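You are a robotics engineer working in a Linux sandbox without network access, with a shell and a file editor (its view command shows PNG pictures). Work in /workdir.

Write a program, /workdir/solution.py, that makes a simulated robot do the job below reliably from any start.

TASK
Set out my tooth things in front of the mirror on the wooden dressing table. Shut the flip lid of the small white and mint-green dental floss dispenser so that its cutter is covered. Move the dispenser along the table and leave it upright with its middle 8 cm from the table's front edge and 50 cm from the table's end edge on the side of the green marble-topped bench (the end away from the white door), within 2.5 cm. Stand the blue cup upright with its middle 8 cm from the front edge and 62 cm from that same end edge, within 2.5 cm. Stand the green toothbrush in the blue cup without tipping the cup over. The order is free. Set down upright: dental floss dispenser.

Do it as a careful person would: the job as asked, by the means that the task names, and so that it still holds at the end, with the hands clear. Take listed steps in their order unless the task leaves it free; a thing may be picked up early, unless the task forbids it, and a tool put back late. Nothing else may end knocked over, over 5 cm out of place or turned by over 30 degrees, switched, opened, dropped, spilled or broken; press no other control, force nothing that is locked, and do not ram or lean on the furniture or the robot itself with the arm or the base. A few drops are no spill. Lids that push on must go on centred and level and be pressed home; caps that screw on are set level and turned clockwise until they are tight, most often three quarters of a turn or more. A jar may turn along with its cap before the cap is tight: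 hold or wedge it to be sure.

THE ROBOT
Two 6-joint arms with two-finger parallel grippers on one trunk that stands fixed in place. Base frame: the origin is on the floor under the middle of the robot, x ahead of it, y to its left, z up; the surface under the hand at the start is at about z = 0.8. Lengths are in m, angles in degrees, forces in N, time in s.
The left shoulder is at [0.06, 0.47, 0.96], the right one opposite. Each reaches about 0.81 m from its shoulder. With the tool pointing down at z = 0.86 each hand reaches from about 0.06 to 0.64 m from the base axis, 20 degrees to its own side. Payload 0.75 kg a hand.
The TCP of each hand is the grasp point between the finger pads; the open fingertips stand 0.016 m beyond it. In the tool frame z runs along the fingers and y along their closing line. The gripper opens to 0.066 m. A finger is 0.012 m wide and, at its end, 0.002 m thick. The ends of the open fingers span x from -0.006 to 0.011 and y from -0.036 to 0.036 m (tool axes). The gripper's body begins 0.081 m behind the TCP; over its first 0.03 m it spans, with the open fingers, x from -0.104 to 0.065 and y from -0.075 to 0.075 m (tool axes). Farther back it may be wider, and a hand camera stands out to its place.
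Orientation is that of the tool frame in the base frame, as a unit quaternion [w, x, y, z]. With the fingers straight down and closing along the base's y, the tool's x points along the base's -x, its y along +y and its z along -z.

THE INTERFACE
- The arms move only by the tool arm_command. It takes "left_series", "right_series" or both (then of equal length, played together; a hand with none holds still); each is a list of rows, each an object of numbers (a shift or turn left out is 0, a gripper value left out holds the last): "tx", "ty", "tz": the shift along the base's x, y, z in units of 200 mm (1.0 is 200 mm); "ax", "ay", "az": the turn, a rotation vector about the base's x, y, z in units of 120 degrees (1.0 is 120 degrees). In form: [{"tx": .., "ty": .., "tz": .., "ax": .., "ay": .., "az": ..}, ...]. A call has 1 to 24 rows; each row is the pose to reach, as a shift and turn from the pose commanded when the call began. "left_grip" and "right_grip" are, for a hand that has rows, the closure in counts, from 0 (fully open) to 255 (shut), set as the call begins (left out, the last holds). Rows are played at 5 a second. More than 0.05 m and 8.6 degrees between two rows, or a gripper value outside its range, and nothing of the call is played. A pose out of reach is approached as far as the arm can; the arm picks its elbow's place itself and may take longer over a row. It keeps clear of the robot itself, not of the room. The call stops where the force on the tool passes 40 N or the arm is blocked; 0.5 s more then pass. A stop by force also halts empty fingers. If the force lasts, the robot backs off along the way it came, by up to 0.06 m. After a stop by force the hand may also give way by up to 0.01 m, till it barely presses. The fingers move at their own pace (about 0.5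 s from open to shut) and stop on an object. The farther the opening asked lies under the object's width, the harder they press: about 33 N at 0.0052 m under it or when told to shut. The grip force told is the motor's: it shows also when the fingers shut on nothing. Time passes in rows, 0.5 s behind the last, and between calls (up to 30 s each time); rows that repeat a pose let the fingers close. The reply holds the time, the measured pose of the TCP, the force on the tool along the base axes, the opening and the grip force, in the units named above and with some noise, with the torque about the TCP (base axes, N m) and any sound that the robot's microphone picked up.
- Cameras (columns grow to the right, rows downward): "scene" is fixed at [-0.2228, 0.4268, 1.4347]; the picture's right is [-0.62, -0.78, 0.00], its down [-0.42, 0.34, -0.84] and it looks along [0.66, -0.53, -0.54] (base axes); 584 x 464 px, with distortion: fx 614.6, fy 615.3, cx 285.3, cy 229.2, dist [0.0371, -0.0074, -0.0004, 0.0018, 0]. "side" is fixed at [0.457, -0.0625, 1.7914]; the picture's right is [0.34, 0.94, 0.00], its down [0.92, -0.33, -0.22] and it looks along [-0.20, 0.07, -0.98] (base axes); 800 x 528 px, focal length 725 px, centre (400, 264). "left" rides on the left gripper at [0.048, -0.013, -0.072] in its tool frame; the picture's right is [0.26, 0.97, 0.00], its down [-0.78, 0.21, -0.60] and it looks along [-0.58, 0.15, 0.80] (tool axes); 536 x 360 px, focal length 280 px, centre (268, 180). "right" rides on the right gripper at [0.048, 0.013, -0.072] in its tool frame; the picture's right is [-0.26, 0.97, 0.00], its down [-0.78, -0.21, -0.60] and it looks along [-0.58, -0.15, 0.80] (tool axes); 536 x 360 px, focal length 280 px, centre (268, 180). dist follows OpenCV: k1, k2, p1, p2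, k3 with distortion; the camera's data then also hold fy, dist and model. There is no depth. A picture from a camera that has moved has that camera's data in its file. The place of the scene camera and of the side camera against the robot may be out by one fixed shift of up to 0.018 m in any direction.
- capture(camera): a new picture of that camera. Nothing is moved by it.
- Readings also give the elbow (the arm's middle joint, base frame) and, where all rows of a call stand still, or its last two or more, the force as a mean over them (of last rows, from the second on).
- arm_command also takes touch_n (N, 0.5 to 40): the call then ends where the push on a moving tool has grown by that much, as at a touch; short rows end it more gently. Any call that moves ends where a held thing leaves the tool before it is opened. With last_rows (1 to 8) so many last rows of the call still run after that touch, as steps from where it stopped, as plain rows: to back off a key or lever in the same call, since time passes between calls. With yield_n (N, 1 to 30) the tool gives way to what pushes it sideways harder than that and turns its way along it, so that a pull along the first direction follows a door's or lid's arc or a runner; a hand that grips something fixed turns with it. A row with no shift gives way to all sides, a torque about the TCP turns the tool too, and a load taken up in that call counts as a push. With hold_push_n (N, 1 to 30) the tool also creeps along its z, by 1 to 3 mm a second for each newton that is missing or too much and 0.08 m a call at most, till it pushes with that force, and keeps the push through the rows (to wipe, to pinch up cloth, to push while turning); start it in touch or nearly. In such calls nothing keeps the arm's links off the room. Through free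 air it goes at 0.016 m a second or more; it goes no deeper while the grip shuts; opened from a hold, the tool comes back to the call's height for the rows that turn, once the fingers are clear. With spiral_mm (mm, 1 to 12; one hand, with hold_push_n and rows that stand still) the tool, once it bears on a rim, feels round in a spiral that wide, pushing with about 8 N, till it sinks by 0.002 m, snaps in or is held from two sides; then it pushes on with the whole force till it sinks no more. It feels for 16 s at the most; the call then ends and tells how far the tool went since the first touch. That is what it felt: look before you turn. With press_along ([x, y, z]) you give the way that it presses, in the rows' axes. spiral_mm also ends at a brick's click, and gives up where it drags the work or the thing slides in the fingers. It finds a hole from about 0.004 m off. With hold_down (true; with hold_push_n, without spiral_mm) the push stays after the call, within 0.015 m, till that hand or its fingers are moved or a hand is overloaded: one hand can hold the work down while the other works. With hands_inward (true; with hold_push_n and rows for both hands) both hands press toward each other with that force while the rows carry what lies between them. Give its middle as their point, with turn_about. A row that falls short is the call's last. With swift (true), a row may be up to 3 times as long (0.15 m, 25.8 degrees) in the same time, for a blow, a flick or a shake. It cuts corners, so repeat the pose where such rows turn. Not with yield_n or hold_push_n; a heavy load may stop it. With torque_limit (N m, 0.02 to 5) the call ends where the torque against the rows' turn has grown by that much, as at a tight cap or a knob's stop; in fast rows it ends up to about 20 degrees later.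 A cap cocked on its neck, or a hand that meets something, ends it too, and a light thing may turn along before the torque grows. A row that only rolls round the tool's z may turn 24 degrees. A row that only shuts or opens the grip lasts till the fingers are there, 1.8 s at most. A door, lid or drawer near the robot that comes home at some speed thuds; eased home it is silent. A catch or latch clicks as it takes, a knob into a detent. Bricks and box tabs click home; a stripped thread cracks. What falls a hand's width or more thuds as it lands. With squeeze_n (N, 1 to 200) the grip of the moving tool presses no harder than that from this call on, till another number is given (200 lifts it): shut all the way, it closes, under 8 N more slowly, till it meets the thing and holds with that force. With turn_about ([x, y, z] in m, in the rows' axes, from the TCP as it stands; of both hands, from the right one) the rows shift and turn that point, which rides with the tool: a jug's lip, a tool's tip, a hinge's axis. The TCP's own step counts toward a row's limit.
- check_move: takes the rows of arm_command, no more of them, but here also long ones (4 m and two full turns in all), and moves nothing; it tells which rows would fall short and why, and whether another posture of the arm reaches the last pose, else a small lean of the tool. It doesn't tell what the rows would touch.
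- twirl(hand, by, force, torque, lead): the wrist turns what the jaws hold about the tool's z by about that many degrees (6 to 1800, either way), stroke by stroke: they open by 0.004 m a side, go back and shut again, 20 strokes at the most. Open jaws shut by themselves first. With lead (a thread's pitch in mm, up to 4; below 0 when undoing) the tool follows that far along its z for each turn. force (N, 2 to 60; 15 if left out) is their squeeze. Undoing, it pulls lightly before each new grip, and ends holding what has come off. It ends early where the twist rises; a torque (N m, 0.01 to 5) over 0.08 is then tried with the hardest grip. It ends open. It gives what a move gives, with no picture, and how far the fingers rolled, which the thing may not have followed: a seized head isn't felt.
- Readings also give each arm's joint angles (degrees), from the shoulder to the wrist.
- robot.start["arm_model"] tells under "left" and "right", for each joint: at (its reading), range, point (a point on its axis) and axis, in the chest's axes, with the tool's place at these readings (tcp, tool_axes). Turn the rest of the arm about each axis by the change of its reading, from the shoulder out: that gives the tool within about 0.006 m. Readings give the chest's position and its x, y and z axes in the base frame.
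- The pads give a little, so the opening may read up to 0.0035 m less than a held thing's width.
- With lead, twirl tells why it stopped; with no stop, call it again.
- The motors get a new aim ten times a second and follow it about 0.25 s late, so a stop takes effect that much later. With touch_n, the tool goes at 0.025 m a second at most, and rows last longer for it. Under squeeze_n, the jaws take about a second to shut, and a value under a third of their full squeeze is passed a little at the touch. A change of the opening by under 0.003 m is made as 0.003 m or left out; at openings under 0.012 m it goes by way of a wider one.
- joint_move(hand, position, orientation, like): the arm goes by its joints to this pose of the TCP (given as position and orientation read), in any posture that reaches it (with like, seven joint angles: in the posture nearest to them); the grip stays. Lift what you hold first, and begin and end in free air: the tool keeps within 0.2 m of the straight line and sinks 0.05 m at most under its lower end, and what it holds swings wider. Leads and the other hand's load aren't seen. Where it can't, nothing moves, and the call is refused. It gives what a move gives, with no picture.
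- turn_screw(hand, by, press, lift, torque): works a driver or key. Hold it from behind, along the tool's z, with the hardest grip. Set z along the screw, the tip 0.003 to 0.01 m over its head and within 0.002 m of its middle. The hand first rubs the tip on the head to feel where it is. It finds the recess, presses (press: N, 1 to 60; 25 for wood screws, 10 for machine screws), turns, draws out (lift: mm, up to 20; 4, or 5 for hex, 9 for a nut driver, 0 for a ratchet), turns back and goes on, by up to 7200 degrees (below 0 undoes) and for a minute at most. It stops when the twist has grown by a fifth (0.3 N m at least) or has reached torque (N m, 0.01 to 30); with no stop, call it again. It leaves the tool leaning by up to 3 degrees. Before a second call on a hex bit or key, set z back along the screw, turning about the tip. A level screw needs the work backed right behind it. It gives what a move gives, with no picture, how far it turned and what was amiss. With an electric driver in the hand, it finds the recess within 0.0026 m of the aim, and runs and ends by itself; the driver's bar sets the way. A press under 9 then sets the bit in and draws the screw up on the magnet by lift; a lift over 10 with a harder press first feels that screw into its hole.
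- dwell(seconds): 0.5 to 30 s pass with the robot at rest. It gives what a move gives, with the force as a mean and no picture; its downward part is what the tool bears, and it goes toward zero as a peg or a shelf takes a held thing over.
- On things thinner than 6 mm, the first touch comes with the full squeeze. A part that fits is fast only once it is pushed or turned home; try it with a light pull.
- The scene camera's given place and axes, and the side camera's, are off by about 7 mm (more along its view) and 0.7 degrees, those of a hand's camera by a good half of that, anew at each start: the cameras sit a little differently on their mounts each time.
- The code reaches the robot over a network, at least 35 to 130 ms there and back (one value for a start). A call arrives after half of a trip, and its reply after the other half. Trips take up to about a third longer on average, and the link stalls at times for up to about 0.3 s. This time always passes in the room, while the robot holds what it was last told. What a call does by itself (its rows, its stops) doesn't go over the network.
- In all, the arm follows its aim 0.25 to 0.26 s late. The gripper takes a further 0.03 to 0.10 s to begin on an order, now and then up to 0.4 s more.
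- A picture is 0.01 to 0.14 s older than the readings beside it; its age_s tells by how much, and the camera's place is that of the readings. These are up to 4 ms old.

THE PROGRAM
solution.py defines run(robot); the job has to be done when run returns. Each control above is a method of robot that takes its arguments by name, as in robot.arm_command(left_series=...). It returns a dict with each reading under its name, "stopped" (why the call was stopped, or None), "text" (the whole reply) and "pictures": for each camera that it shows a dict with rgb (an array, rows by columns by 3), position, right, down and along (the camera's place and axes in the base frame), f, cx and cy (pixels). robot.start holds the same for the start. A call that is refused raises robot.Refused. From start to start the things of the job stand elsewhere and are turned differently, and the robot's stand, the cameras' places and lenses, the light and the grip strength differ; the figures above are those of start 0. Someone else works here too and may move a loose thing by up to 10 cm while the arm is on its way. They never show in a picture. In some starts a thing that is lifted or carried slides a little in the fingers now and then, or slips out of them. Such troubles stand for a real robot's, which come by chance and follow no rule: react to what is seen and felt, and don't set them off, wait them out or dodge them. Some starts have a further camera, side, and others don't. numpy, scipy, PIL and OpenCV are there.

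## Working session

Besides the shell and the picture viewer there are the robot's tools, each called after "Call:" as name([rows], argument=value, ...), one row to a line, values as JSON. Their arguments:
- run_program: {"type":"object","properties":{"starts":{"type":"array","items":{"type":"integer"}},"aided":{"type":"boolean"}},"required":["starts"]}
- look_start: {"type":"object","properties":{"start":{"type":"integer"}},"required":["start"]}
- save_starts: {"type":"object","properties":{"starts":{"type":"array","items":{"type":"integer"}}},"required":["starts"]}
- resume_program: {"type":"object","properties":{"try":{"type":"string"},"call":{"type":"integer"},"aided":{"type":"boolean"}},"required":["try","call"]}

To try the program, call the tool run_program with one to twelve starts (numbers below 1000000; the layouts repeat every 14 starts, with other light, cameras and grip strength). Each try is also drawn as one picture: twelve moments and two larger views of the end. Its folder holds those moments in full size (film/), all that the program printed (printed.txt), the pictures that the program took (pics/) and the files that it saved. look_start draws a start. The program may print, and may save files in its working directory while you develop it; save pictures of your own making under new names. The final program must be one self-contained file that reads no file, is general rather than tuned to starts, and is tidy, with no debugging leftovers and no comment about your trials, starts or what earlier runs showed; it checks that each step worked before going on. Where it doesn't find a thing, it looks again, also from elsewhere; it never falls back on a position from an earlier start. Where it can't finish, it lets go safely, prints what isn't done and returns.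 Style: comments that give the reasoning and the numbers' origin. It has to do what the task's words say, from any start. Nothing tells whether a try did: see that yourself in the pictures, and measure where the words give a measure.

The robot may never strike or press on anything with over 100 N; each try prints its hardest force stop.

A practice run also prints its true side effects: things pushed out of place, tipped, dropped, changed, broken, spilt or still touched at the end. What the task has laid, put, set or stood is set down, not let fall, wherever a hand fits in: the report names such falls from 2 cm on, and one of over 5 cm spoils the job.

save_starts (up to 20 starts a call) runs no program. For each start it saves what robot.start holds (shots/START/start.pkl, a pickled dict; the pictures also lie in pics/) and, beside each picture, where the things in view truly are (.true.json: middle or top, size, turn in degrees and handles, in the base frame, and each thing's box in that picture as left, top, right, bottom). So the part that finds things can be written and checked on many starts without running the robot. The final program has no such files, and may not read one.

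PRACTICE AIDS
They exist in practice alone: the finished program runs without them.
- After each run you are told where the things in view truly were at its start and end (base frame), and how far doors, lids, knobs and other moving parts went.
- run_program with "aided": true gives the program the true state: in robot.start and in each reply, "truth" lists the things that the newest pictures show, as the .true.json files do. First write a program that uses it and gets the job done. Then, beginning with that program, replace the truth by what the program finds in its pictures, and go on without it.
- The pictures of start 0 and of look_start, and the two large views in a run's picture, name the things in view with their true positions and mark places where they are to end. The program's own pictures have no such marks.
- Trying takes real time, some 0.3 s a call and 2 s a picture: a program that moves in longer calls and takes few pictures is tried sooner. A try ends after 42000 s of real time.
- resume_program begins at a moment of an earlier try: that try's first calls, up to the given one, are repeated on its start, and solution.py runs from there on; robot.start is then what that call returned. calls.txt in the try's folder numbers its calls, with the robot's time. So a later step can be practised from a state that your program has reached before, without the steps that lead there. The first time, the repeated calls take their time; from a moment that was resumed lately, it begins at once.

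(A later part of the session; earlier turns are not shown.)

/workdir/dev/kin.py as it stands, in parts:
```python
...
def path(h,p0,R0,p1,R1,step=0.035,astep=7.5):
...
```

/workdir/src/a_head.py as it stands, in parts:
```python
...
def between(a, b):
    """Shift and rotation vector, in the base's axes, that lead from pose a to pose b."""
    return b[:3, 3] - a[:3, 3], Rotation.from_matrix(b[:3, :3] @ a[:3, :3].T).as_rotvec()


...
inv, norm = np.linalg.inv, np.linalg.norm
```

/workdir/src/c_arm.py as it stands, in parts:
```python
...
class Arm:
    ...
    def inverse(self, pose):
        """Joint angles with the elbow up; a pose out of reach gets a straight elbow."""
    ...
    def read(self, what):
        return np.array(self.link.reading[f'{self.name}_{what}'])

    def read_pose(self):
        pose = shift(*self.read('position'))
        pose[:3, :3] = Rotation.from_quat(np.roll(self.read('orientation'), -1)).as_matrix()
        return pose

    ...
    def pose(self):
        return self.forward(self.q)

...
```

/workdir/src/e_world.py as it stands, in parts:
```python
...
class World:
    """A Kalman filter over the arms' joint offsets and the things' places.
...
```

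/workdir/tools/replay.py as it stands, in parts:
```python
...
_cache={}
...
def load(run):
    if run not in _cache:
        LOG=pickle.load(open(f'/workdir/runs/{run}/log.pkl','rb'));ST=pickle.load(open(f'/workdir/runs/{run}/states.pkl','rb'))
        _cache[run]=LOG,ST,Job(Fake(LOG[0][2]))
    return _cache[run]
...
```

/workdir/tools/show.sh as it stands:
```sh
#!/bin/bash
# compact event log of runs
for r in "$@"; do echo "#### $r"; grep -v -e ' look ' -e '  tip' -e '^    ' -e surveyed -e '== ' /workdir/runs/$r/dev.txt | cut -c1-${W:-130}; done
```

Call:
run_program(starts=[1,3,4,6,7,9,10,12], aided=true)

```text
start 1: the program ran to its end; ended at 525 s after 388 calls; force stops 0; side effects: none; picture: runs/016_start1/film.png
truly, at the start (base frame, m): dental floss box lid middle [0.366, -0.201, 0.842], turned to 110.0 degrees (shut 0.0, open 130.0); dental floss box middle [0.382, -0.2, 0.818], turned 93.0 degrees; dressing table top [0.362, -0.16, 0.8], turned -90.0 degrees; rinse cup middle [0.408, -0.092, 0.843], turned -164.0 degrees; toothbrush middle [0.435, 0.087, 0.808], turned -80.0 degrees; mirror face middle [0.623, 0.0, 1.035], turned to 0.0 degrees (shut 0.0, open 40.0); curling iron switch middle [0.396, -0.33, 0.841], slid to 0.0 (shut 0.0, open 0.022); hair wax jar lid middle [0.4, 0.282, 0.843], turned -91.0 degrees; hair wax jar middle [0.4, 0.282, 0.823], turned -91.0 degrees; lighted mirror dial middle [0.586, 0.0, 0.835], turned to 0.0 degrees (shut 0.0, open 120.0); nail polish bottle cap middle [0.574, -0.142, 0.855], turned -82.0 degrees; curling iron middle [0.513, -0.33, 0.821], turned 0.0 degrees; nail polish bottle cap middle [0.574, -0.178, 0.855], turned -85.0 degrees; heated roller set switch middle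 [0.528, 0.29, 0.841], slid to 0.0 (shut 0.0, open 0.016); curling iron clamp middle [0.546, -0.33, 0.844], turned to -0.0 degrees (shut 0.0, open 25.0); lighted mirror middle [0.622, 0.0, 0.918], turned -90.0 degrees
truly, at the end (base frame, m): dental floss box lid middle [0.341, 0.051, 0.842], turned to 110.4 degrees (shut 0.0, open 130.0); dental floss box middle [0.353, 0.062, 0.818], turned 134.0 degrees; dressing table top [0.362, -0.16, 0.8], turned -90.0 degrees; rinse cup middle [0.354, -0.059, 0.843], turned -169.0 degrees; toothbrush middle [0.374, -0.07, 0.888], turned -28.0 degrees; lipstick cap middle [0.36, 0.42, 0.847], turned -94.0 degrees; lipstick cap middle [0.391, 0.421, 0.847], turned -89.0 degrees; lipstick middle [0.36, 0.42, 0.832], turned -94.0 degrees; lipstick cap middle [0.42, 0.42, 0.847], turned -84.0 degrees; lipstick middle [0.391, 0.421, 0.832], turned -89.0 degrees; curling iron switch middle [0.396, -0.33, 0.841], slid to 0.0 (shut 0.0, open 0.022); eye shadow compact lid middle [0.39, 0.482, 0.815], turned to -0.0 degrees (shut 0.0, open 115.0); lipstick middle [0.42, 0.42, 0.832], turned -84.0 degrees; hair wax jar lid middle [0.4, 0.282, 0.843], turned -91.0 degrees; claw hair clip jaw middle [0.396, 0.362, 0.815], turned to -0.0 degrees (shut 0.0, open 38.0); eye shadow compact middle [0.391, 0.482, 0.805], turned -89.0 degrees
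truly, parts that move: dental floss box lid turns from 0 (shut) to 130 (open) degrees: 110 at the start, 110 to 110.4 on the way, 110.4 at the end; mirror face turns from 0 (shut) to 40 (open) degrees: 0 at the start, 0 to 0 on the way, 0 at the end; curling iron switch slides from 0 (shut) to 22 (open) mm: 0 at the start, 0 to 0 on the way, 0 at the end; lighted mirror dial turns from 0 (shut) to 120 (open) degrees: 0 at the start, 0 to 0 on the way, 0 at the end; heated roller set switch slides from 0 (shut) to 16 (open) mm: 0 at the start, 0 to 0 on the way, 0 at the end; curling iron clamp turns from 0 (shut) to 25 (open) degrees: -0 at the start, -0 to -0 on the way, -0 at the end; hair dryer switch slides from 0 (shut) to 24 (open) mm: -0 at the start, -0 to -0 on the way, -0 at the end; claw hair clip jaw turns from 0 (shut) to 38 (open) degrees: -0 at the start, -0 to -0 on the way, -0 at the end

start 3: the program ran to its end; ended at 283 s after 189 calls; force stops 0; side effects: none; picture: runs/016_start3/film.png
truly, at the start (base frame, m): dental floss box lid middle [0.355, -0.041, 0.842], turned to 110.0 degrees (shut 0.0, open 130.0); dental floss box middle [0.339, -0.037, 0.818], turned -106.0 degrees; dressing table top [0.362, -0.11, 0.8], turned -90.0 degrees; rinse cup middle [0.334, -0.15, 0.843], turned 16.0 degrees; toothbrush middle [0.399, 0.064, 0.808], turned -3.0 degrees; curling iron switch middle [0.396, -0.28, 0.841], slid to 0.0 (shut 0.0, open 0.022); curling iron middle [0.513, -0.28, 0.821], turned 0.0 degrees; nail polish bottle cap middle [0.574, -0.128, 0.855], turned -85.0 degrees; nail polish bottle cap middle [0.574, -0.092, 0.855], turned -82.0 degrees; curling iron clamp middle [0.546, -0.28, 0.844],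 turned to -0.0 degrees (shut 0.0, open 25.0); mirror face middle [0.623, 0.05, 1.035], turned to 0.0 degrees (shut 0.0, open 40.0); nail polish bottle middle [0.574, -0.128, 0.825], turned -85.0 degrees; hair wax jar lid middle [0.4, 0.332, 0.843], turned -91.0 degrees; nail polish bottle cap middle [0.61, -0.128, 0.855], turned -81.0 degrees; nail polish bottle middle [0.574, -0.092, 0.825], turned -82.0 degrees; nail polish bottle cap middle [0.61, -0.093, 0.855], turned -94.0 degrees
truly, at the end (base frame, m): dental floss box lid middle [0.355, 0.109, 0.842], turned to -0.0 degrees (shut 0.0, open 130.0); dental floss box middle [0.355, 0.109, 0.818], turned -180.0 degrees; dressing table top [0.362, -0.11, 0.8], turned -90.0 degrees; rinse cup middle [0.35, -0.012, 0.843], turned 16.0 degrees; toothbrush middle [0.373, -0.006, 0.889], turned 13.0 degrees; hair wax jar lid middle [0.4, 0.332, 0.843], turned -91.0 degrees; curling iron switch middle [0.396, -0.28, 0.841], slid to 0.0 (shut 0.0, open 0.022); hair wax jar middle [0.4, 0.332, 0.823], turned -91.0 degrees; hair dryer switch middle [0.393, -0.606, 0.843], slid to -0.0 (shut 0.0, open 0.024); hair dryer middle [0.434, -0.552, 0.837], turned -90.0 degrees; curling iron middle [0.513, -0.28, 0.821], turned 0.0 degrees; curling iron clamp middle [0.546, -0.28, 0.844], turned to -0.0 degrees (shut 0.0, open 25.0); curling iron cord middle [0.548, -0.329, 0.809]
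truly, parts that move: dental floss box lid turns from 0 (shut) to 130 (open) degrees: 110 at the start, -0 to 110.1 on the way, -0 at the end; curling iron switch slides from 0 (shut) to 22 (open) mm: 0 at the start, 0 to 0 on the way, 0 at the end; curling iron clamp turns from 0 (shut) to 25 (open) degrees: -0 at the start, -0 to -0 on the way, -0 at the end; mirror face turns from 0 (shut) to 40 (open) degrees: 0 at the start, 0 to 0 on the way, 0 at the end; hair dryer switch slides from 0 (shut) to 24 (open) mm: -0 at the start, -0 to -0 on the way, -0 at the end; lighted mirror dial turns from 0 (shut) to 120 (open) degrees: 0 at the start, 0 to 0 on the way, 0 at the end; center dresser drawer slides from 0 (shut) to 328 (open) mm: 0 at the start, 0 to 0 on the way, 0 at the end; heated roller set switch slides from 0 (shut) to 16 (open) mm: 0 at the start, 0 to 0 on the way, 0 at the end

start 4: the program ran to its end; ended at 334 s after 207 calls; force stops 0; side effects: none; picture: runs/016_start4/film.png
truly, at the start (base frame, m): dental floss box lid middle [0.384, -0.031, 0.842], turned to 110.0 degrees (shut 0.0, open 130.0); dental floss box middle [0.4, -0.027, 0.818], turned 105.0 degrees; dressing table top [0.362, -0.11, 0.8], turned -90.0 degrees; rinse cup middle [0.316, -0.075, 0.843], turned -58.0 degrees; toothbrush middle [0.434, 0.138, 0.808], turned -101.0 degrees; curling iron switch middle [0.396, -0.28, 0.841], slid to 0.0 (shut 0.0, open 0.022); mirror face middle [0.623, 0.05, 1.035], turned to 0.0 degrees (shut 0.0, open 40.0); nail polish bottle cap middle [0.574, -0.092, 0.855], turned -82.0 degrees; hair wax jar lid middle [0.4, 0.332, 0.843], turned -91.0 degrees; nail polish bottle cap middle [0.574, -0.128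, 0.855], turned -85.0 degrees; curling iron middle [0.513, -0.28, 0.821], turned 0.0 degrees; hair wax jar middle [0.4, 0.332, 0.823], turned -91.0 degrees; nail polish bottle middle [0.574, -0.092, 0.825], turned -82.0 degrees; nail polish bottle middle [0.574, -0.128, 0.825], turned -85.0 degrees; nail polish bottle cap middle [0.61, -0.093, 0.855], turned -94.0 degrees; nail polish bottle cap middle [0.61, -0.128, 0.855], turned -81.0 degrees
truly, at the end (base frame, m): dental floss box lid middle [0.355, 0.109, 0.842], turned to -0.0 degrees (shut 0.0, open 130.0); dental floss box middle [0.355, 0.108, 0.818], turned -165.0 degrees; dressing table top [0.362, -0.11, 0.8], turned -90.0 degrees; rinse cup middle [0.353, -0.012, 0.843], turned -57.0 degrees; toothbrush middle [0.352, -0.035, 0.888], turned -93.0 degrees; lipstick cap middle [0.36, 0.47, 0.847], turned -94.0 degrees; lipstick cap middle [0.391, 0.471, 0.847], turned -89.0 degrees; lipstick middle [0.36, 0.47, 0.832], turned -94.0 degrees; lipstick cap middle [0.42, 0.47, 0.847], turned -84.0 degrees; hair wax jar lid middle [0.4, 0.332, 0.843], turned -91.0 degrees; lipstick middle [0.391, 0.471, 0.832], turned -89.0 degrees; claw hair clip jaw middle [0.396, 0.412, 0.815], turned to -0.0 degrees (shut 0.0, open 38.0); curling iron switch middle [0.396, -0.28, 0.841], slid to 0.0 (shut 0.0, open 0.022); lipstick middle [0.42, 0.47, 0.832], turned -84.0 degrees; hair wax jar middle [0.4, 0.332, 0.823], turned -91.0 degrees; claw hair clip middle [0.416, 0.411, 0.822], turned -92.0 degrees
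truly, parts that move: dental floss box lid turns from 0 (shut) to 130 (open) degrees: 110 at the start, -0 to 110.1 on the way, -0 at the end; curling iron switch slides from 0 (shut) to 22 (open) mm: 0 at the start, 0 to 0 on the way, 0 at the end; mirror face turns from 0 (shut) to 40 (open) degrees: 0 at the start, 0 to 0 on the way, 0 at the end; hair dryer switch slides from 0 (shut) to 24 (open) mm: -0 at the start, -0 to -0 on the way, -0 at the end; curling iron clamp turns from 0 (shut) to 25 (open) degrees: -0 at the start, -0 to -0 on the way, -0 at the end; lighted mirror dial turns from 0 (shut) to 120 (open) degrees: 0 at the start, 0 to 0 on the way, 0 at the end; heated roller set switch slides from 0 (shut) to 16 (open) mm: 0 at the start, 0 to 0 on the way, 0 at the end; center dresser drawer slides from 0 (shut) to 328 (open) mm: 0 at the start, 0 to 0 on the way, 0 at the end

start 6: the program ran to its end; ended at 268 s after 174 calls; force stops 0; side effects: none; picture: runs/016_start6/film.png
truly, at the start (base frame, m): dental floss box lid middle [0.346, -0.068, 0.842], turned to 110.0 degrees (shut 0.0, open 130.0); dental floss box middle [0.352, -0.053, 0.818], turned 159.0 degrees; dressing table top [0.362, -0.16, 0.8], turned -90.0 degrees; rinse cup middle [0.448, -0.204, 0.843], turned -125.0 degrees; toothbrush middle [0.436, 0.061, 0.808], turned 96.0 degrees; curling iron switch middle [0.396, -0.33, 0.841], slid to 0.0 (shut 0.0, open 0.022); curling iron middle [0.513, -0.33, 0.821], turned 0.0 degrees; nail polish bottle cap middle [0.574, -0.178, 0.855], turned -85.0 degrees; curling iron clamp middle [0.546, -0.33, 0.844], turned to -0.0 degrees (shut 0.0, open 25.0); nail polish bottle cap middle [0.574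, -0.142, 0.855], turned -82.0 degrees; hair wax jar lid middle [0.4, 0.282, 0.843], turned -91.0 degrees; nail polish bottle middle [0.574, -0.178, 0.825], turned -85.0 degrees; nail polish bottle cap middle [0.61, -0.178, 0.855], turned -81.0 degrees; mirror face middle [0.623, 0.0, 1.035], turned to 0.0 degrees (shut 0.0, open 40.0); nail polish bottle middle [0.574, -0.142, 0.825], turned -82.0 degrees; nail polish bottle cap middle [0.61, -0.143, 0.855], turned -94.0 degrees
truly, at the end (base frame, m): dental floss box lid middle [0.354, 0.056, 0.842], turned to -0.0 degrees (shut 0.0, open 130.0); dental floss box middle [0.354, 0.056, 0.818], turned -179.0 degrees; dressing table top [0.362, -0.16, 0.8], turned -90.0 degrees; rinse cup middle [0.352, -0.061, 0.843], turned -125.0 degrees; toothbrush middle [0.376, -0.062, 0.889], turned -2.0 degrees; lipstick cap middle [0.36, 0.42, 0.847], turned -94.0 degrees; lipstick cap middle [0.391, 0.421, 0.847], turned -89.0 degrees; lipstick middle [0.36, 0.42, 0.832], turned -94.0 degrees; lipstick cap middle [0.42, 0.42, 0.847], turned -84.0 degrees; curling iron switch middle [0.396, -0.33, 0.841], slid to 0.0 (shut 0.0, open 0.022); lipstick middle [0.391, 0.421, 0.832], turned -89.0 degrees; eye shadow compact lid middle [0.39, 0.482, 0.815], turned to -0.0 degrees (shut 0.0, open 115.0); lipstick middle [0.42, 0.42, 0.832], turned -84.0 degrees; hair wax jar lid middle [0.4, 0.282, 0.843], turned -91.0 degrees; claw hair clip jaw middle [0.396, 0.362, 0.815], turned to -0.0 degrees (shut 0.0, open 38.0); eye shadow compact middle [0.391, 0.482, 0.805], turned -89.0 degrees
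truly, parts that move: dental floss box lid turns from 0 (shut) to 130 (open) degrees: 110 at the start, -0 to 110.1 on the way, -0 at the end; curling iron switch slides from 0 (shut) to 22 (open) mm: 0 at the start, 0 to 0 on the way, 0 at the end; curling iron clamp turns from 0 (shut) to 25 (open) degrees: -0 at the start, -0 to -0 on the way, -0 at the end; mirror face turns from 0 (shut) to 40 (open) degrees: 0 at the start, 0 to 0 on the way, 0 at the end; hair dryer switch slides from 0 (shut) to 24 (open) mm: -0 at the start, -0 to -0 on the way, -0 at the end; lighted mirror dial turns from 0 (shut) to 120 (open) degrees: 0 at the start, 0 to 0 on the way, 0 at the end; heated roller set switch slides from 0 (shut) to 16 (open) mm: 0 at the start, 0 to 0 on the way, 0 at the end; claw hair clip jaw turns from 0 (shut) to 38 (open) degrees: -0 at the start, -0 to -0 on the way, -0 at the end

start 7: the program ran to its end; ended at 427 s after 342 calls; force stops 0; side effects: none; picture: runs/016_start7/film.png
truly, at the start (base frame, m): dental floss box lid middle [0.301, -0.155, 0.842], turned to 110.0 degrees (shut 0.0, open 130.0); dental floss box middle [0.287, -0.164, 0.818], turned -56.0 degrees; dressing table top [0.362, -0.16, 0.8], turned -90.0 degrees; rinse cup middle [0.422, -0.044, 0.843], turned -1.0 degrees; toothbrush middle [0.441, 0.02, 0.808], turned -180.0 degrees; curling iron switch middle [0.396, -0.33, 0.841], slid to 0.0 (shut 0.0, open 0.022); curling iron middle [0.513, -0.33, 0.821], turned 0.0 degrees; curling iron clamp middle [0.546, -0.33, 0.844], turned to -0.0 degrees (shut 0.0, open 25.0); nail polish bottle cap middle [0.574, -0.178, 0.855], turned -85.0 degrees; curling iron cord middle [0.548,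 -0.379, 0.809]; nail polish bottle cap middle [0.574, -0.142, 0.855], turned -82.0 degrees; nail polish bottle cap middle [0.61, -0.178, 0.855], turned -81.0 degrees; hair wax jar lid middle [0.4, 0.282, 0.843], turned -91.0 degrees; nail polish bottle middle [0.574, -0.178, 0.825], turned -85.0 degrees; mirror face middle [0.623, 0.0, 1.035], turned to 0.0 degrees (shut 0.0, open 40.0); nail polish bottle cap middle [0.61, -0.143, 0.855], turned -94.0 degrees
truly, at the end (base frame, m): dental floss box lid middle [0.363, 0.071, 0.842], turned to 110.3 degrees (shut 0.0, open 130.0); dental floss box middle [0.355, 0.057, 0.818], turned -29.0 degrees; dressing table top [0.362, -0.16, 0.8], turned -90.0 degrees; rinse cup middle [0.357, -0.06, 0.843], turned 4.0 degrees; toothbrush middle [0.346, -0.082, 0.889], turned -117.0 degrees; lipstick cap middle [0.36, 0.42, 0.847], turned -94.0 degrees; lipstick cap middle [0.391, 0.421, 0.847], turned -89.0 degrees; lipstick middle [0.36, 0.42, 0.832], turned -94.0 degrees; curling iron switch middle [0.396, -0.33, 0.841], slid to 0.0 (shut 0.0, open 0.022); lipstick cap middle [0.42, 0.42, 0.847], turned -84.0 degrees; lipstick middle [0.391, 0.421, 0.832], turned -89.0 degrees; eye shadow compact lid middle [0.39, 0.482, 0.815], turned to -0.0 degrees (shut 0.0, open 115.0); lipstick middle [0.42, 0.42, 0.832], turned -84.0 degrees; hair wax jar lid middle [0.4, 0.282, 0.843], turned -91.0 degrees; claw hair clip jaw middle [0.396, 0.362, 0.815], turned to -0.0 degrees (shut 0.0, open 38.0); eye shadow compact middle [0.391, 0.482, 0.805], turned -89.0 degrees
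truly, parts that move: dental floss box lid turns from 0 (shut) to 130 (open) degrees: 110 at the start, 110 to 110.3 on the way, 110.3 at the end; curling iron switch slides from 0 (shut) to 22 (open) mm: 0 at the start, 0 to 0 on the way, 0 at the end; curling iron clamp turns from 0 (shut) to 25 (open) degrees: -0 at the start, -0 to -0 on the way, -0 at the end; mirror face turns from 0 (shut) to 40 (open) degrees: 0 at the start, 0 to 0 on the way, 0 at the end; hair dryer switch slides from 0 (shut) to 24 (open) mm: -0 at the start, -0 to -0 on the way, -0 at the end; lighted mirror dial turns from 0 (shut) to 120 (open) degrees: 0 at the start, 0 to 0 on the way, 0 at the end; heated roller set switch slides from 0 (shut) to 16 (open) mm: 0 at the start, 0 to 0 on the way, 0 at the end; claw hair clip jaw turns from 0 (shut) to 38 (open) degrees: -0 at the start, -0 to -0 on the way, -0 at the end

start 9: the program ran to its end; ended at 288 s after 187 calls; force stops 0; side effects: none; picture: runs/016_start9/film.png
truly, at the start (base frame, m): dental floss box lid middle [0.387, -0.12, 0.842], turned to 110.0 degrees (shut 0.0, open 130.0); dental floss box middle [0.38, -0.105, 0.818], turned -154.0 degrees; dressing table top [0.362, -0.06, 0.8], turned -90.0 degrees; rinse cup middle [0.431, 0.034, 0.843], turned -23.0 degrees; toothbrush middle [0.441, 0.12, 0.808], turned -180.0 degrees; curling iron switch middle [0.396, -0.23, 0.841], slid to 0.0 (shut 0.0, open 0.022); mirror face middle [0.623, 0.1, 1.035], turned to 0.0 degrees (shut 0.0, open 40.0); curling iron middle [0.513, -0.23, 0.821], turned 0.0 degrees; curling iron clamp middle [0.546, -0.23, 0.844], turned to -0.0 degrees (shut 0.0, open 25.0); nail polish bottle cap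 middle [0.574, -0.078, 0.855], turned -85.0 degrees; nail polish bottle cap middle [0.574, -0.042, 0.855], turned -82.0 degrees; lighted mirror dial middle [0.586, 0.1, 0.835], turned to 0.0 degrees (shut 0.0, open 120.0); hair wax jar lid middle [0.4, 0.382, 0.843], turned -91.0 degrees; nail polish bottle middle [0.574, -0.078, 0.825], turned -85.0 degrees; nail polish bottle middle [0.574, -0.042, 0.825], turned -82.0 degrees; nail polish bottle cap middle [0.61, -0.078, 0.855], turned -81.0 degrees
truly, at the end (base frame, m): dental floss box lid middle [0.35, 0.154, 0.842], turned to -0.0 degrees (shut 0.0, open 130.0); dental floss box middle [0.35, 0.153, 0.818], turned 166.0 degrees; dressing table top [0.362, -0.06, 0.8], turned -90.0 degrees; rinse cup middle [0.354, 0.036, 0.843], turned -14.0 degrees; toothbrush middle [0.338, 0.018, 0.888], turned -132.0 degrees; lipstick cap middle [0.36, 0.52, 0.847], turned -94.0 degrees; hair wax jar lid middle [0.4, 0.382, 0.843], turned -91.0 degrees; lipstick cap middle [0.391, 0.521, 0.847], turned -89.0 degrees; lipstick middle [0.36, 0.52, 0.832], turned -94.0 degrees; hair wax jar middle [0.4, 0.382, 0.823], turned -91.0 degrees; hair dryer switch middle [0.393, -0.556, 0.843], slid to -0.0 (shut 0.0, open 0.024); claw hair clip jaw middle [0.396, 0.462, 0.815], turned to -0.0 degrees (shut 0.0, open 38.0); lipstick middle [0.391, 0.521, 0.832], turned -89.0 degrees; curling iron switch middle [0.396, -0.23, 0.841], slid to 0.0 (shut 0.0, open 0.022); eye shadow compact lid middle [0.39, 0.582, 0.815], turned to -0.0 degrees (shut 0.0, open 115.0); hair dryer middle [0.434, -0.502, 0.837], turned -90.0 degrees
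truly, parts that move: dental floss box lid turns from 0 (shut) to 130 (open) degrees: 110 at the start, -0 to 110.1 on the way, -0 at the end; curling iron switch slides from 0 (shut) to 22 (open) mm: 0 at the start, 0 to 0 on the way, 0 at the end; mirror face turns from 0 (shut) to 40 (open) degrees: 0 at the start, 0 to 0 on the way, 0 at the end; curling iron clamp turns from 0 (shut) to 25 (open) degrees: -0 at the start, -0 to -0 on the way, -0 at the end; lighted mirror dial turns from 0 (shut) to 120 (open) degrees: 0 at the start, 0 to 0 on the way, 0 at the end; hair dryer switch slides from 0 (shut) to 24 (open) mm: -0 at the start, -0 to -0 on the way, -0 at the end; center dresser drawer slides from 0 (shut) to 328 (open) mm: 0 at the start, 0 to 0 on the way, 0 at the end; heated roller set switch slides from 0 (shut) to 16 (open) mm: 0 at the start, 0 to 0 on the way, 0 at the end

start 10: the program ran to its end; ended at 447 s after 270 calls; force stops 0; side effects: none; picture: runs/016_start10/film.png
truly, at the start (base frame, m): dental floss box lid middle [0.33, -0.073, 0.842], turned to 110.0 degrees (shut 0.0, open 130.0); dental floss box middle [0.344, -0.082, 0.818], turned 58.0 degrees; dressing table top [0.412, -0.06, 0.8], turned -90.0 degrees; rinse cup middle [0.474, -0.078, 0.843], turned 0.0 degrees; toothbrush middle [0.453, 0.088, 0.808], turned 89.0 degrees; curling iron switch middle [0.446, -0.23, 0.841], slid to 0.0 (shut 0.0, open 0.022); mirror face middle [0.673, 0.1, 1.035], turned to 0.0 degrees (shut 0.0, open 40.0); curling iron middle [0.563, -0.23, 0.821], turned 0.0 degrees; curling iron clamp middle [0.596, -0.23, 0.844], turned to -0.0 degrees (shut 0.0, open 25.0); hair wax jar lid middle [0.45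, 0.382, 0.843], turned -91.0 degrees; nail polish bottle cap middle [0.624, -0.042, 0.855], turned -82.0 degrees; nail polish bottle cap middle [0.624, -0.078, 0.855], turned -85.0 degrees; lighted mirror dial middle [0.636, 0.1, 0.835], turned to 0.0 degrees (shut 0.0, open 120.0); hair wax jar middle [0.45, 0.382, 0.823], turned -91.0 degrees
truly, at the end (base frame, m): dental floss box lid middle [0.401, 0.15, 0.842], turned to -0.0 degrees (shut 0.0, open 130.0); dental floss box middle [0.401, 0.151, 0.818], turned 0.0 degrees; dressing table top [0.412, -0.06, 0.8], turned -90.0 degrees; rinse cup middle [0.401, 0.035, 0.843], turned 27.0 degrees; toothbrush middle [0.422, 0.046, 0.889], turned 30.0 degrees; lipstick cap middle [0.41, 0.52, 0.847], turned -94.0 degrees; hair wax jar lid middle [0.45, 0.382, 0.843], turned -91.0 degrees; lipstick cap middle [0.441, 0.521, 0.847], turned -89.0 degrees; lipstick middle [0.41, 0.52, 0.832], turned -94.0 degrees; hair wax jar middle [0.45, 0.382, 0.823], turned -91.0 degrees; lipstick cap middle [0.47, 0.52, 0.847], turned -84.0 degrees; hair dryer switch middle [0.443, -0.556, 0.843], slid to -0.0 (shut 0.0, open 0.024); claw hair clip jaw middle [0.446, 0.462, 0.815], turned to -0.0 degrees (shut 0.0, open 38.0); lipstick middle [0.441, 0.521, 0.832], turned -89.0 degrees; claw hair clip middle [0.466, 0.461, 0.822], turned -92.0 degrees; lipstick middle [0.47, 0.52, 0.832], turned -84.0 degrees
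truly, parts that move: dental floss box lid turns from 0 (shut) to 130 (open) degrees: 110 at the start, -0 to 110.1 on the way, -0 at the end; curling iron switch slides from 0 (shut) to 22 (open) mm: 0 at the start, 0 to 0 on the way, 0 at the end; mirror face turns from 0 (shut) to 40 (open) degrees: 0 at the start, 0 to 0 on the way, 0 at the end; curling iron clamp turns from 0 (shut) to 25 (open) degrees: -0 at the start, -0 to -0 on the way, -0 at the end; lighted mirror dial turns from 0 (shut) to 120 (open) degrees: 0 at the start, 0 to 0 on the way, 0 at the end; hair dryer switch slides from 0 (shut) to 24 (open) mm: -0 at the start, -0 to -0 on the way, -0 at the end; center dresser drawer slides from 0 (shut) to 328 (open) mm: 0 at the start, 0 to 0 on the way, 0 at the end; heated roller set switch slides from 0 (shut) to 16 (open) mm: 0 at the start, 0 to 0 on the way, 0 at the end

start 12: the program ran to its end; ended at 288 s after 197 calls; force stops 0; side effects: none; picture: runs/016_start12/film.png
truly, at the start (base frame, m): dental floss box lid middle [0.291, -0.103, 0.842], turned to 110.0 degrees (shut 0.0, open 130.0); dental floss box middle [0.303, -0.091, 0.818], turned 136.0 degrees; dressing table top [0.362, -0.11, 0.8], turned -90.0 degrees; rinse cup middle [0.426, -0.14, 0.843], turned 1.0 degrees; toothbrush middle [0.381, 0.058, 0.808], turned -170.0 degrees; curling iron switch middle [0.396, -0.28, 0.841], slid to 0.0 (shut 0.0, open 0.022); curling iron middle [0.513, -0.28, 0.821], turned 0.0 degrees; curling iron clamp middle [0.546, -0.28, 0.844], turned to -0.0 degrees (shut 0.0, open 25.0); nail polish bottle cap middle [0.574, -0.128, 0.855], turned -85.0 degrees; nail polish bottle cap middle [0.574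, -0.092, 0.855], turned -82.0 degrees; mirror face middle [0.623, 0.05, 1.035], turned to 0.0 degrees (shut 0.0, open 40.0); curling iron cord middle [0.548, -0.329, 0.809]; nail polish bottle middle [0.574, -0.128, 0.825], turned -85.0 degrees; nail polish bottle cap middle [0.61, -0.128, 0.855], turned -81.0 degrees; nail polish bottle middle [0.574, -0.092, 0.825], turned -82.0 degrees; nail polish bottle cap middle [0.61, -0.093, 0.855], turned -94.0 degrees
truly, at the end (base frame, m): dental floss box lid middle [0.353, 0.108, 0.842], turned to -0.0 degrees (shut 0.0, open 130.0); dental floss box middle [0.353, 0.108, 0.818], turned -179.0 degrees; dressing table top [0.362, -0.11, 0.8], turned -90.0 degrees; rinse cup middle [0.35, -0.009, 0.843], turned 0.0 degrees; toothbrush middle [0.332, -0.025, 0.888], turned -140.0 degrees; lipstick cap middle [0.36, 0.47, 0.847], turned -94.0 degrees; lipstick cap middle [0.391, 0.471, 0.847], turned -89.0 degrees; lipstick middle [0.36, 0.47, 0.832], turned -94.0 degrees; lipstick cap middle [0.42, 0.47, 0.847], turned -84.0 degrees; hair wax jar lid middle [0.4, 0.332, 0.843], turned -91.0 degrees; lipstick middle [0.391, 0.471, 0.832], turned -89.0 degrees; claw hair clip jaw middle [0.396, 0.412, 0.815], turned to -0.0 degrees (shut 0.0, open 38.0); curling iron switch middle [0.396, -0.28, 0.841], slid to 0.0 (shut 0.0, open 0.022); lipstick middle [0.42, 0.47, 0.832], turned -84.0 degrees; hair wax jar middle [0.4, 0.332, 0.823], turned -91.0 degrees; claw hair clip middle [0.416, 0.411, 0.822], turned -92.0 degrees
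truly, parts that move: dental floss box lid turns from 0 (shut) to 130 (open) degrees: 110 at the start, -0 to 110.1 on the way, -0 at the end; curling iron switch slides from 0 (shut) to 22 (open) mm: 0 at the start, 0 to 0 on the way, 0 at the end; curling iron clamp turns from 0 (shut) to 25 (open) degrees: -0 at the start, -0 to -0 on the way, -0 at the end; mirror face turns from 0 (shut) to 40 (open) degrees: 0 at the start, 0 to 0 on the way, 0 at the end; hair dryer switch slides from 0 (shut) to 24 (open) mm: -0 at the start, -0 to -0 on the way, -0 at the end; lighted mirror dial turns from 0 (shut) to 120 (open) degrees: 0 at the start, 0 to 0 on the way, 0 at the end; center dresser drawer slides from 0 (shut) to 328 (open) mm: 0 at the start, 0 to 0 on the way, 0 at the end; heated roller set switch slides from 0 (shut) to 16 (open) mm: 0 at the start, 0 to 0 on the way, 0 at the end
```

```bash
cd /workdir; W=110 tools/show.sh 016_start{1,7} | head -70; for s in 3 4 6 9 10 12; do echo $s; grep -e TROUBLE -e HEARD -e STOPPED -e standing -e END -e CRASH runs/016_start$s/dev.txt | cut -c1-70 | tr '\n' ';'; done
```

```text
#### 016_start1
[38] plan dispenser 1s right head 4 tilt 15 to [ 400.0 -240.0  818.0   90.0] lift 14
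[51] grip right dispenser gap 0.039 err [-0.2 -0.6  1.3]
[63] plan dispenser 2s right head -180 tilt 0 to [ 400.0 -240.0  818.0   60.0] lift 14
[74] grip right dispenser gap 0.039 err [ 0.7 -0.1 -0.1]
[86] plan dispenser 1s right head 150 tilt 0 to [ 400.0 -240.0  818.0   60.0] lift 14
[94] grip right dispenser gap 0.039 err [-0.6  0.9  1.1]
[106] plan dispenser 1s right head -30 tilt 0 to [ 400.0 -240.0  818.0   60.0] lift 14
[116] grip right dispenser gap 0.039 err [-1.3 -1.7 -0.1]
[128] plan dispenser 2s right head -30 tilt 0 to [ 400.0 -240.0  818.0   60.0] lift 14
[135] grip right dispenser gap 0.039 err [-0.0  0.5  1.1]
[146] plan dispenser 2s right head -30 tilt 0 to [ 400.0 -240.0  818.0   60.0] lift 14
[156] grip right dispenser gap 0.039 err [ 0.2 -1.3  0.2]
[168] plan dispenser 2s right head -30 tilt 0 to [ 400.0 -240.0  818.0   60.0] lift 14
[178] grip right dispenser gap 0.039 err [-0.1 -0.3 -0.1]
[190] plan dispenser 1s right head -30 tilt 0 to [ 400.0 -240.0  818.0   60.0] lift 14
[197] grip right dispenser gap 0.039 err [ 0.1 -0.4  0.4]
[209] plan dispenser 1s right head -30 tilt 0 to [ 400.0 -240.0  818.0   60.0] lift 14
[219] grip right dispenser gap 0.039 err [ 0.4  0.7  0.5]
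[231] plan dispenser 1s right head -30 tilt 30 to [ 360.0   62.0  818.0  135.0] lift 14
[242] grip right dispenser gap 0.039 err [-0.8  0.3 -0.5]
[254] plan cup 0s right head -60 tilt 4 to [360.0 -58.0 800.0   0.0] lift 14
[264] grip right cup gap 0.0035 err [-0.6 -0.4 -1.2]
[275] plan brush 1s left head 10 tilt 0 to [361.0 -78.0 895.4 -90.0] lift None
[280] TROUBLE the brush is not where it was
[291] plan brush 0s NONE
[291] plan brush 0s ('dispenser',) True NONE
[291] plan brush 0s ('cup',) True right head 99 tilt 30 to [379.8 -66.6 895.4 -30.0] lift None
[291] plan cup 2s right head -180 tilt 4 to [ 400.0 -240.0  800.0    0.0] lift 14
[304] grip right cup gap 0.0027 err [ 0.1 -0.3  0.9]
[316] plan brush 1s right head 99 tilt 15 to [460.0 -80.0 805.4 -90.0] lift 14
[326] grip right brush gap 0.0101 err [ 1.8 -0.2  0.6]
[337] plan cup 0s right head 180 tilt 4 to [360.0 -58.0 800.0   0.0] lift 14
[347] grip right cup gap 0.0023 err [ 0.1  0.2  0.1]
[358] plan brush 1s right head 90 tilt 30 to [380.0 -68.5 895.4 -30.0] lift None
[365] grip right brush gap 0.0101 err [ 0.3 -0.6 -0.4]
[387] standing True 1.0 [0.374, -0.07, 0.888] -28.0 60
[388] END ["the dispenser's lid is not shut"]
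#### 016_start7
[38] plan dispenser 2s right head 33 tilt 15 to [334.0  80.0 818.0 -30.0] lift 28
[50] grip right dispenser gap 0.0389 err [-0.1 -1.4 -0.8]
[61] plan dispenser 2s left head -120 tilt 0 to [334.0  80.0 818.0 -30.0] lift 14
[74] grip left dispenser gap 0.0389 err [ 0.0  0.1  0.7]
[86] plan dispenser 1s left head -120 tilt 0 to [334.0  80.0 818.0 -30.0] lift 14
[93] grip left dispenser gap 0.0389 err [ 0.4 -1.1  0.9]
[105] plan dispenser 1s left head -120 tilt 0 to [334.0  80.0 818.0 -30.0] lift 14
[115] grip left dispenser gap 0.0389 err [-0.7  0.3  0.0]
[127] plan dispenser 1s left head -120 tilt 0 to [334.0  80.0 818.0 -30.0] lift 14
[137] grip left dispenser gap 0.0389 err [-0.1  0.5  1.0]
[149] plan dispenser 1s left head -120 tilt 0 to [334.0  80.0 818.0 -30.0] lift 14
[158] grip left dispenser gap 0.0389 err [-0.8  0.8  0.0]
[170] plan dispenser 2s left head -119 tilt 0 to [334.0  80.0 818.0 -30.0] lift 14
[180] grip left dispenser gap 0.0389 err [-0.2  0.3  1.2]
[192] plan dispenser 2s left head -120 tilt 0 to [334.0  80.0 818.0 -30.0] lift 14
[202] grip left dispenser gap 0.0389 err [-0.6  0.3  0.1]
[213] plan dispenser 0s NONE
[213] plan dispenser 0s ('brush',) False NONE
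[213] plan dispenser 1s ('cup',) False left head -120 tilt 0 to [ 354.0   52.0  818.0   15.0] lift 14
[213] plan cup 2s right head 0 tilt 4 to [484.0 -80.0 800.0   0.0] lift 14
[227] grip right cup gap 0.0032 err [ 0.5 -0.1  3.8]
[239] plan brush 1s left head -1 tilt 15 to [ 484.0   80.0  805.4  180.0] lift 14
[253] grip left brush gap 0.0101 err [-0.3  0.7  0.3]
[264] plan dispenser 1s left head -120 tilt 0 to [354.0  52.0 818.0 -30.0] lift 14
[273] grip left dispenser gap 0.0389 err [-0.1  0.2 -0.3]
[285] plan cup 0s right head 0 tilt 4 to [354.0 -68.0 800.0   0.0] lift 14
[296] grip right cup gap 0.0032 err [-0.1 -0.8 -1.1]
[307] plan brush 1s left head 0 tilt 15 to [ 342.9  -85.8  895.4 -120.0] lift None
[317] grip left brush gap 0.0101 err [ 0.5 -0.6 -0.0]
[341] standing True 0.625 [0.346, -0.082, 0.889] -117.0 60
[342] END ["the dispenser's lid is not shut"]
3
[98] HEARD click;[188] standing True 1.0 [0.373, -0.006, 0.889] 13.0 60;[189] END [];4
[43] TROUBLE the cup is not where it was;[134] HEARD click;[203] standing False 0.375 [0.352, -0.035, 0.888] -93.0 60;[206] standing False 0.375 [0.352, -0.035, 0.888] -93.0 60;[206] standing True 0.875 [0.352, -0.035, 0.888] -93.0 60;[207] END [];6
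[102] HEARD click;[173] standing True 1.0 [0.376, -0.062, 0.889] -2.0 60;[174] END [];9
[96] HEARD click;[186] standing True 0.875 [0.338, 0.018, 0.888] -132.0 60;[187] END [];10
[100] HEARD click;[164] TROUBLE the brush is not where it was;[269] standing True 1.0 [0.422, 0.046, 0.889] 30.0 60;[270] END [];12
[102] HEARD click;[193] standing False 0.0 [0.332, -0.025, 0.888] -140.0 60;[196] standing True 1.0 [0.332, -0.025, 0.888] -140.0 60;[197] END [];
```

```bash
cd /workdir; cat > tools/slips.py <<'EOF'
# in-hand motion of held things by truth, and moves of things nobody held
import sys;sys.argv,runs=sys.argv[:1],sys.argv[1:]
exec(open('/workdir/tools/replay.py').read().split("if __name__")[0])
np.set_printoptions(precision=0,floatmode='fixed')
N={'cup':'rinse cup','dispenser':'dental floss box','brush':'toothbrush'}
for run in runs:
    LOG,ST,job=load(run);job.link.reading=dict(LOG[0][2]);x=ST[max(ST)]['x'];held={};last={};out=[]
    for a in job.arms: a.offsets=x[World.SLOT[a.name]]
    for i,(c,kw,o) in enumerate(LOG):
        job.link.reading.update(o);T={t['name']:t for t in o.get('truth') or []}
        if o.get('stopped'): out.append(f'[{i}] STOP {o["stopped"][:60]}')
        for a in job.arms:
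            g=kw.get(a.name+'_grip')
            if g is not None and a in held:
                n,rows=held.pop(a);r=np.array(rows)
                if len(r)>2:
                    d=r[:,1:4]-r[0,1:4];k=norm(d,axis=1).argmax();ang=r[:,4].max() if n!='brush' else 0
                    if norm(d[k])>4.5 or ang>3: out.append(f'[{int(r[0,0])}-{int(r[k,0])}] {n} in {a.name} moved {d[k]} tilt {ang}')
            if g==255:
                for n in N:
                    if N[n] in T and norm(a.pose[:3,3]-T[N[n]]['centre'])<{'cup':.06,'dispenser':.015,'brush':.035}[n]: held[a]=(n,[])
            if a in held and N[held[a][0]] in T:
                t=T[N[held[a][0]]];held[a][1].append(np.r_[i,(inv(a.pose)@np.r_[t['centre'],1])[:3]*1000,t.get('tilt',0)])
        for n in N:
            if N[n] in T:
                p=np.array(T[N[n]]['centre']);h=any(v[0]==n for v in held.values())
                if n in last and not h and not last[n][1] and norm(p-last[n][0])>.008: out.append(f'[{last[n][2]}-{i}] {n} shifted {(p-last[n][0])*1000}')
                last[n]=p,h,i
    print(run,'; '.join(out));_cache.clear()
EOF
python3 tools/slips.py 016_start{1,3,4,6,7,9,10,12} 013_start{0,2,5,11}
```

```text
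016_start1 [75-76] dispenser shifted [-2. -2. 13.]; [242-250] dispenser in right moved [-1. 11.  0.] tilt 1.0; [276-277] brush shifted [ -6. -27.   0.]; [277-278] brush shifted [-14. -63.   0.]; [365-375] brush in right moved [-6. -3. -3.] tilt 0
016_start3 
016_start4 [38-39] cup shifted [ 30. -55.   0.]; [87-90] dispenser in left moved [ 5.  1. -0.] tilt 3.0
016_start6 [148-154] brush in left moved [-4.  9. -3.] tilt 0
016_start7 [296-299] cup in right moved [2. 0. 4.] tilt 1.0; [317-327] brush in left moved [-6. -8. -3.] tilt 0
016_start9 
016_start10 [49-53] dispenser in left moved [ 3.  2. -2.] tilt 2.0; [161-162] brush shifted [ 14. -94.   0.]; [246-250] brush in left moved [ 3. -2.  4.] tilt 0
016_start12 [170-176] brush in left moved [-0.  1.  5.] tilt 0
013_start0 [73-81] dispenser in left moved [-2. -4. -0.] tilt 3.0
013_start2 
013_start5 [50-59] dispenser in right moved [ 9. -7. -2.] tilt 3.0
013_start11 [51-59] dispenser in right moved [7. 3. 0.] tilt 3.0; [178-179] cup shifted [51. 46.  0.]; [179-180] cup shifted [16. 15.  0.]; [219-228] brush in left moved [ 3. -3.  5.] tilt 0
```

```bash
cd /workdir; python3 - <<'EOF'
import sys;sys.path.insert(0,'tools');from ed import *
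sub('tools/slips.py',"held[a]=(n,[])","held[a]=(n,[]);bias=np.r_[ST[max(k for k in ST if k<i)]['x'][World.SLOT[n]][:2]-T[N[n]]['centre'][:2],0]")
sub('tools/slips.py',"np.r_[t['centre'],1]","np.r_[t['centre']+bias,1]")
sub('tools/slips.py',"norm(d[k])>4.5","norm(d[k])>4")
EOF
python3 tools/slips.py 016_start{1,3,4,6,7,9,10,12} 013_start{0,2,5,11} | sed 's/\[[0-9-]*\] [a-z]* shifted [^]]*\];\?//g'; python3 - <<'EOF'
exec(open('/workdir/tools/replay.py').read().split("if __name__")[0])
L=load('016_start6')[0]
for i in range(147,166):
    t=[t for t in L[i][2].get('truth') or [] if t['name']=='toothbrush']
    print(i,L[i][0],L[i][2].get('left_finger_gap'),L[i][2].get('left_position'),t and (t[0]['centre'],t[0]['yaw'],t[0]['tilt']))
EOF
```

```text
016_start1   
016_start3 
016_start4 
016_start6 
016_start7 [50-56] dispenser in right moved [3. 3. 1.] tilt 2.0; [296-299] cup in right moved [2. 0. 4.] tilt 1.0; [317-327] brush in left moved [-2. -5.  2.] tilt 0
016_start9 
016_start10 
016_start12 
013_start0 
013_start2 
013_start5 
013_start11  
147 arm_command 0.0278 [0.4374, 0.0877, 0.8252] ([0.436, 0.061, 0.808], 96.0, 0)
148 arm_command 0.0099 [0.4377, 0.0873, 0.826] ([0.435, 0.061, 0.808], 97.0, 0)
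149 capture None None ([0.435, 0.061, 0.808], 97.0, 0)
150 arm_command 0.0099 [0.3809, -0.0431, 1.0181] ([0.376, -0.052, 0.993], 8.0, 59)
151 arm_command 0.0099 [0.3815, -0.0438, 0.988] ([0.377, -0.053, 0.963], 4.0, 59)
152 arm_command 0.0099 [0.3732, -0.0538, 1.0121] ([0.371, -0.063, 0.989], 0.0, 68)
153 arm_command 0.0099 [0.3728, -0.0545, 1.0196] ([0.371, -0.063, 0.996], 0.0, 69)
154 capture None None ([0.371, -0.064, 0.995], 0.0, 69)
155 arm_command 0.0099 [0.3695, -0.0492, 0.9362] ([0.368, -0.059, 0.913], -3.0, 68)
156 arm_command 0.0099 [0.375, -0.0517, 0.9467] ([0.373, -0.062, 0.924], 1.0, 69)
157 arm_command 0.0099 [0.3741, -0.049, 0.9234] ([0.372, -0.06, 0.9], 0.0, 68)
158 arm_command 0.0099 [0.3731, -0.0514, 0.9178] ([0.371, -0.062, 0.894], -1.0, 68)
159 capture None None ([0.371, -0.062, 0.894], -1.0, 68)
160 arm_command 0.0099 [0.3733, -0.0513, 0.9201] ([0.372, -0.062, 0.896], -1.0, 68)
161 arm_command 0.028 [0.373, -0.0515, 0.92] ([0.376, -0.062, 0.889], -2.0, 60)
162 arm_command 0.028 [0.337, -0.054, 0.958] ([0.376, -0.062, 0.889], -2.0, 60)
163 arm_command 0.028 [0.306, -0.0563, 0.9986] ([0.376, -0.062, 0.889], -2.0, 60)
164 arm_command 0.028 [0.2877, 0.0544, 1.0857] ([0.376, -0.062, 0.889], -2.0, 60)
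165 arm_command 0.028 [0.2849, 0.07, 1.097] ([0.376, -0.062, 0.889], -2.0, 60)
```

```bash
cd /workdir; cat > tools/track.py <<'EOF'
# intended against reached, per arm_command: what the rows asked for, counted from the reading before
import sys;sys.argv,runs=sys.argv[:1],sys.argv[1:]
exec(open('/workdir/tools/replay.py').read().split("if __name__")[0])
np.set_printoptions(precision=1,floatmode='fixed')
for run in runs:
    LOG,ST,job=load(run);job.link.reading=dict(LOG[0][2]);cmd={a:a.read_pose() for a in job.arms}
    for i,(c,kw,o) in enumerate(LOG):
        job.link.reading.update(o)
        for a in job.arms:
            if a.name+'_series' in kw:
                r=kw[a.name+'_series'][-1];n=cmd[a].copy();n[:3,3]+=0.2*np.array([r['tx'],r['ty'],r['tz']]);n[:3,:3]=Rotation.from_rotvec(rad(120)*np.array([r['ax'],r['ay'],r['az']])).as_matrix()@cmd[a][:3,:3];cmd[a]=n
                by,ab=between(a.read_pose(),n)
                if run==runs[0] and 143<=i<=158 or norm(by)>.035 and a.read('ft_force')[2]<14 or norm(ab)>rad(8): print(run,i,a.name,len(kw[a.name+'_series']),by*1000,np.degrees(a.inverse(n)-a.inverse(a.read_pose())),a.read('joint angles'))
    _cache.clear()
EOF
python3 tools/track.py 016_start6 | head -30; python3 -c "
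import pickle;L=pickle.load(open('/workdir/runs/016_start6/log.pkl','rb'));print(L[150][2]['text'][:200]);print(L[151][2]['text'][:200]);print([m for m in L[0][2]['arm_model']['left']['range']])"
```

```text
016_start6 144 left 3 [ 3.6 -6.9 -1.7] [-0.9  0.5 -0.3  0.5 -2.5 -0.6] [ 35.5  30.2   0.0  94.6  38.2  40.6 -69.8]
016_start6 146 left 2 [ 4.1 -6.6 -1.9] [-0.8  0.6 -0.6  0.4 -2.1 -0.5] [ 37.0  34.5   0.0  92.1  39.7  38.0 -70.7]
016_start6 147 left 1 [ 4.1 -4.9  4.2] [-0.6 -0.3 -0.1  0.5 -2.0 -0.6] [ 37.0  34.6   0.0  91.9  39.8  37.9 -70.8]
016_start6 148 left 1 [ 3.8 -4.5  3.4] [-0.6 -0.3  0.0  0.3 -2.1 -0.5] [ 37.0  34.6   0.0  91.7  39.6  38.1 -70.7]
016_start6 150 left 24 [ -6.3 -15.5  19.9] [-3.5  0.8 -2.5  8.0 -1.9  3.1] [  65.2   53.7    0.0   15.2  -22.5   96.9 -115.6]
016_start6 151 left 2 [ -6.9 -14.0  39.6] [-3.4 -1.4 -2.1  7.8 -1.8  2.0] [  65.2   52.0    0.0   24.3  -22.6   92.1 -113.3]
016_start6 152 left 2 [ -7.6 -13.6  43.9] [-3.3 -0.3 -4.1  8.3 -1.0  3.2] [  68.9   50.4    0.0   25.7  -31.4   90.0 -113.3]
016_start6 153 left 2 [ -7.0 -15.0  25.3] [-3.3  1.6 -4.5  8.1 -0.7  3.2] [  69.2   50.4    0.0   24.7  -32.2   90.3 -113.7]
016_start6 155 left 7 [ -4.1 -15.4  25.4] [-3.0  0.2 -1.8  8.4 -0.2  0.3] [  69.5   46.7    0.0   47.6  -33.8   75.9 -102.7]
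016_start6 156 left 2 [ -2.6 -15.4  21.8] [-2.8  1.1 -2.8  8.0  0.2  0.8] [  69.1   46.7    0.0   45.8  -33.8   76.1 -102.8]
016_start6 157 left 3 [ -4.1 -15.9  14.8] [-2.9  1.6 -2.5  8.2  0.5  0.4] [  69.0   47.0    0.0   49.5  -34.1   73.3 -100.8]
016_start6 158 left 2 [ -5.8 -19.1  20.3] [-3.2  1.7 -3.8  8.2  1.0  0.6] [  69.1   47.8    0.0   49.0  -34.0   73.2 -100.8]
016_start6 160 left 1 [ -4.7 -18.3  25.7] [-3.1  0.9 -3.0  8.3  0.4  0.4] [  69.1   47.8    0.0   48.5  -34.0   73.7 -101.0]
016_start6 161 left 1 [ -4.4 -18.1  25.8] [-3.1  0.8 -3.0  8.3  0.4  0.4] [  69.1   47.9    0.0   48.4  -33.9   73.7 -101.0]
016_start6 162 left 5 [ -6.9 -16.9  45.5] [-3.3 -0.4 -4.2  8.1  1.0  1.9] [  72.8   44.5    0.0   47.3  -33.8   79.9 -101.1]
016_start6 163 left 3 [ -7.2 -14.3  43.9] [-3.3  0.5 -5.7  8.1  1.4  3.4] [  75.9   42.5    0.0   43.3  -33.8   86.5 -102.0]
016_start6 169 left 21 [ -8.6 -13.6  11.4] [-2.8  3.9 -4.5 -2.0  7.2  1.4] [ 13.8 -31.2   0.0 108.5   2.6 102.5  16.2]
t: 230.6
left_position: [0.3809, -0.0431, 1.0181]
left_orientation: [0.029, 0.974, 0.041, 0.222]
left_ft_force: [-5.5, 12.8, -2.7]
left_wrist_torque: [-0.39, -0.12, -0.15]
left_finger_gap: 0.0099
left
t: 231.8
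left_position: [0.3815, -0.0438, 0.988]
left_orientation: [0.011, 0.975, 0.039, 0.217]
left_ft_force: [1.0, -2.6, -5.3]
left_wrist_torque: [-0.22, -0.08, -0.18]
left_finger_gap: 0.0099
left_f
[[-175.0, 175.0], [-104.0, 70.0], [0.0, 0.0], [2.0, 178.0], [-175.0, 175.0], [-105.0, 126.0], [-175.0, 175.0]]
```

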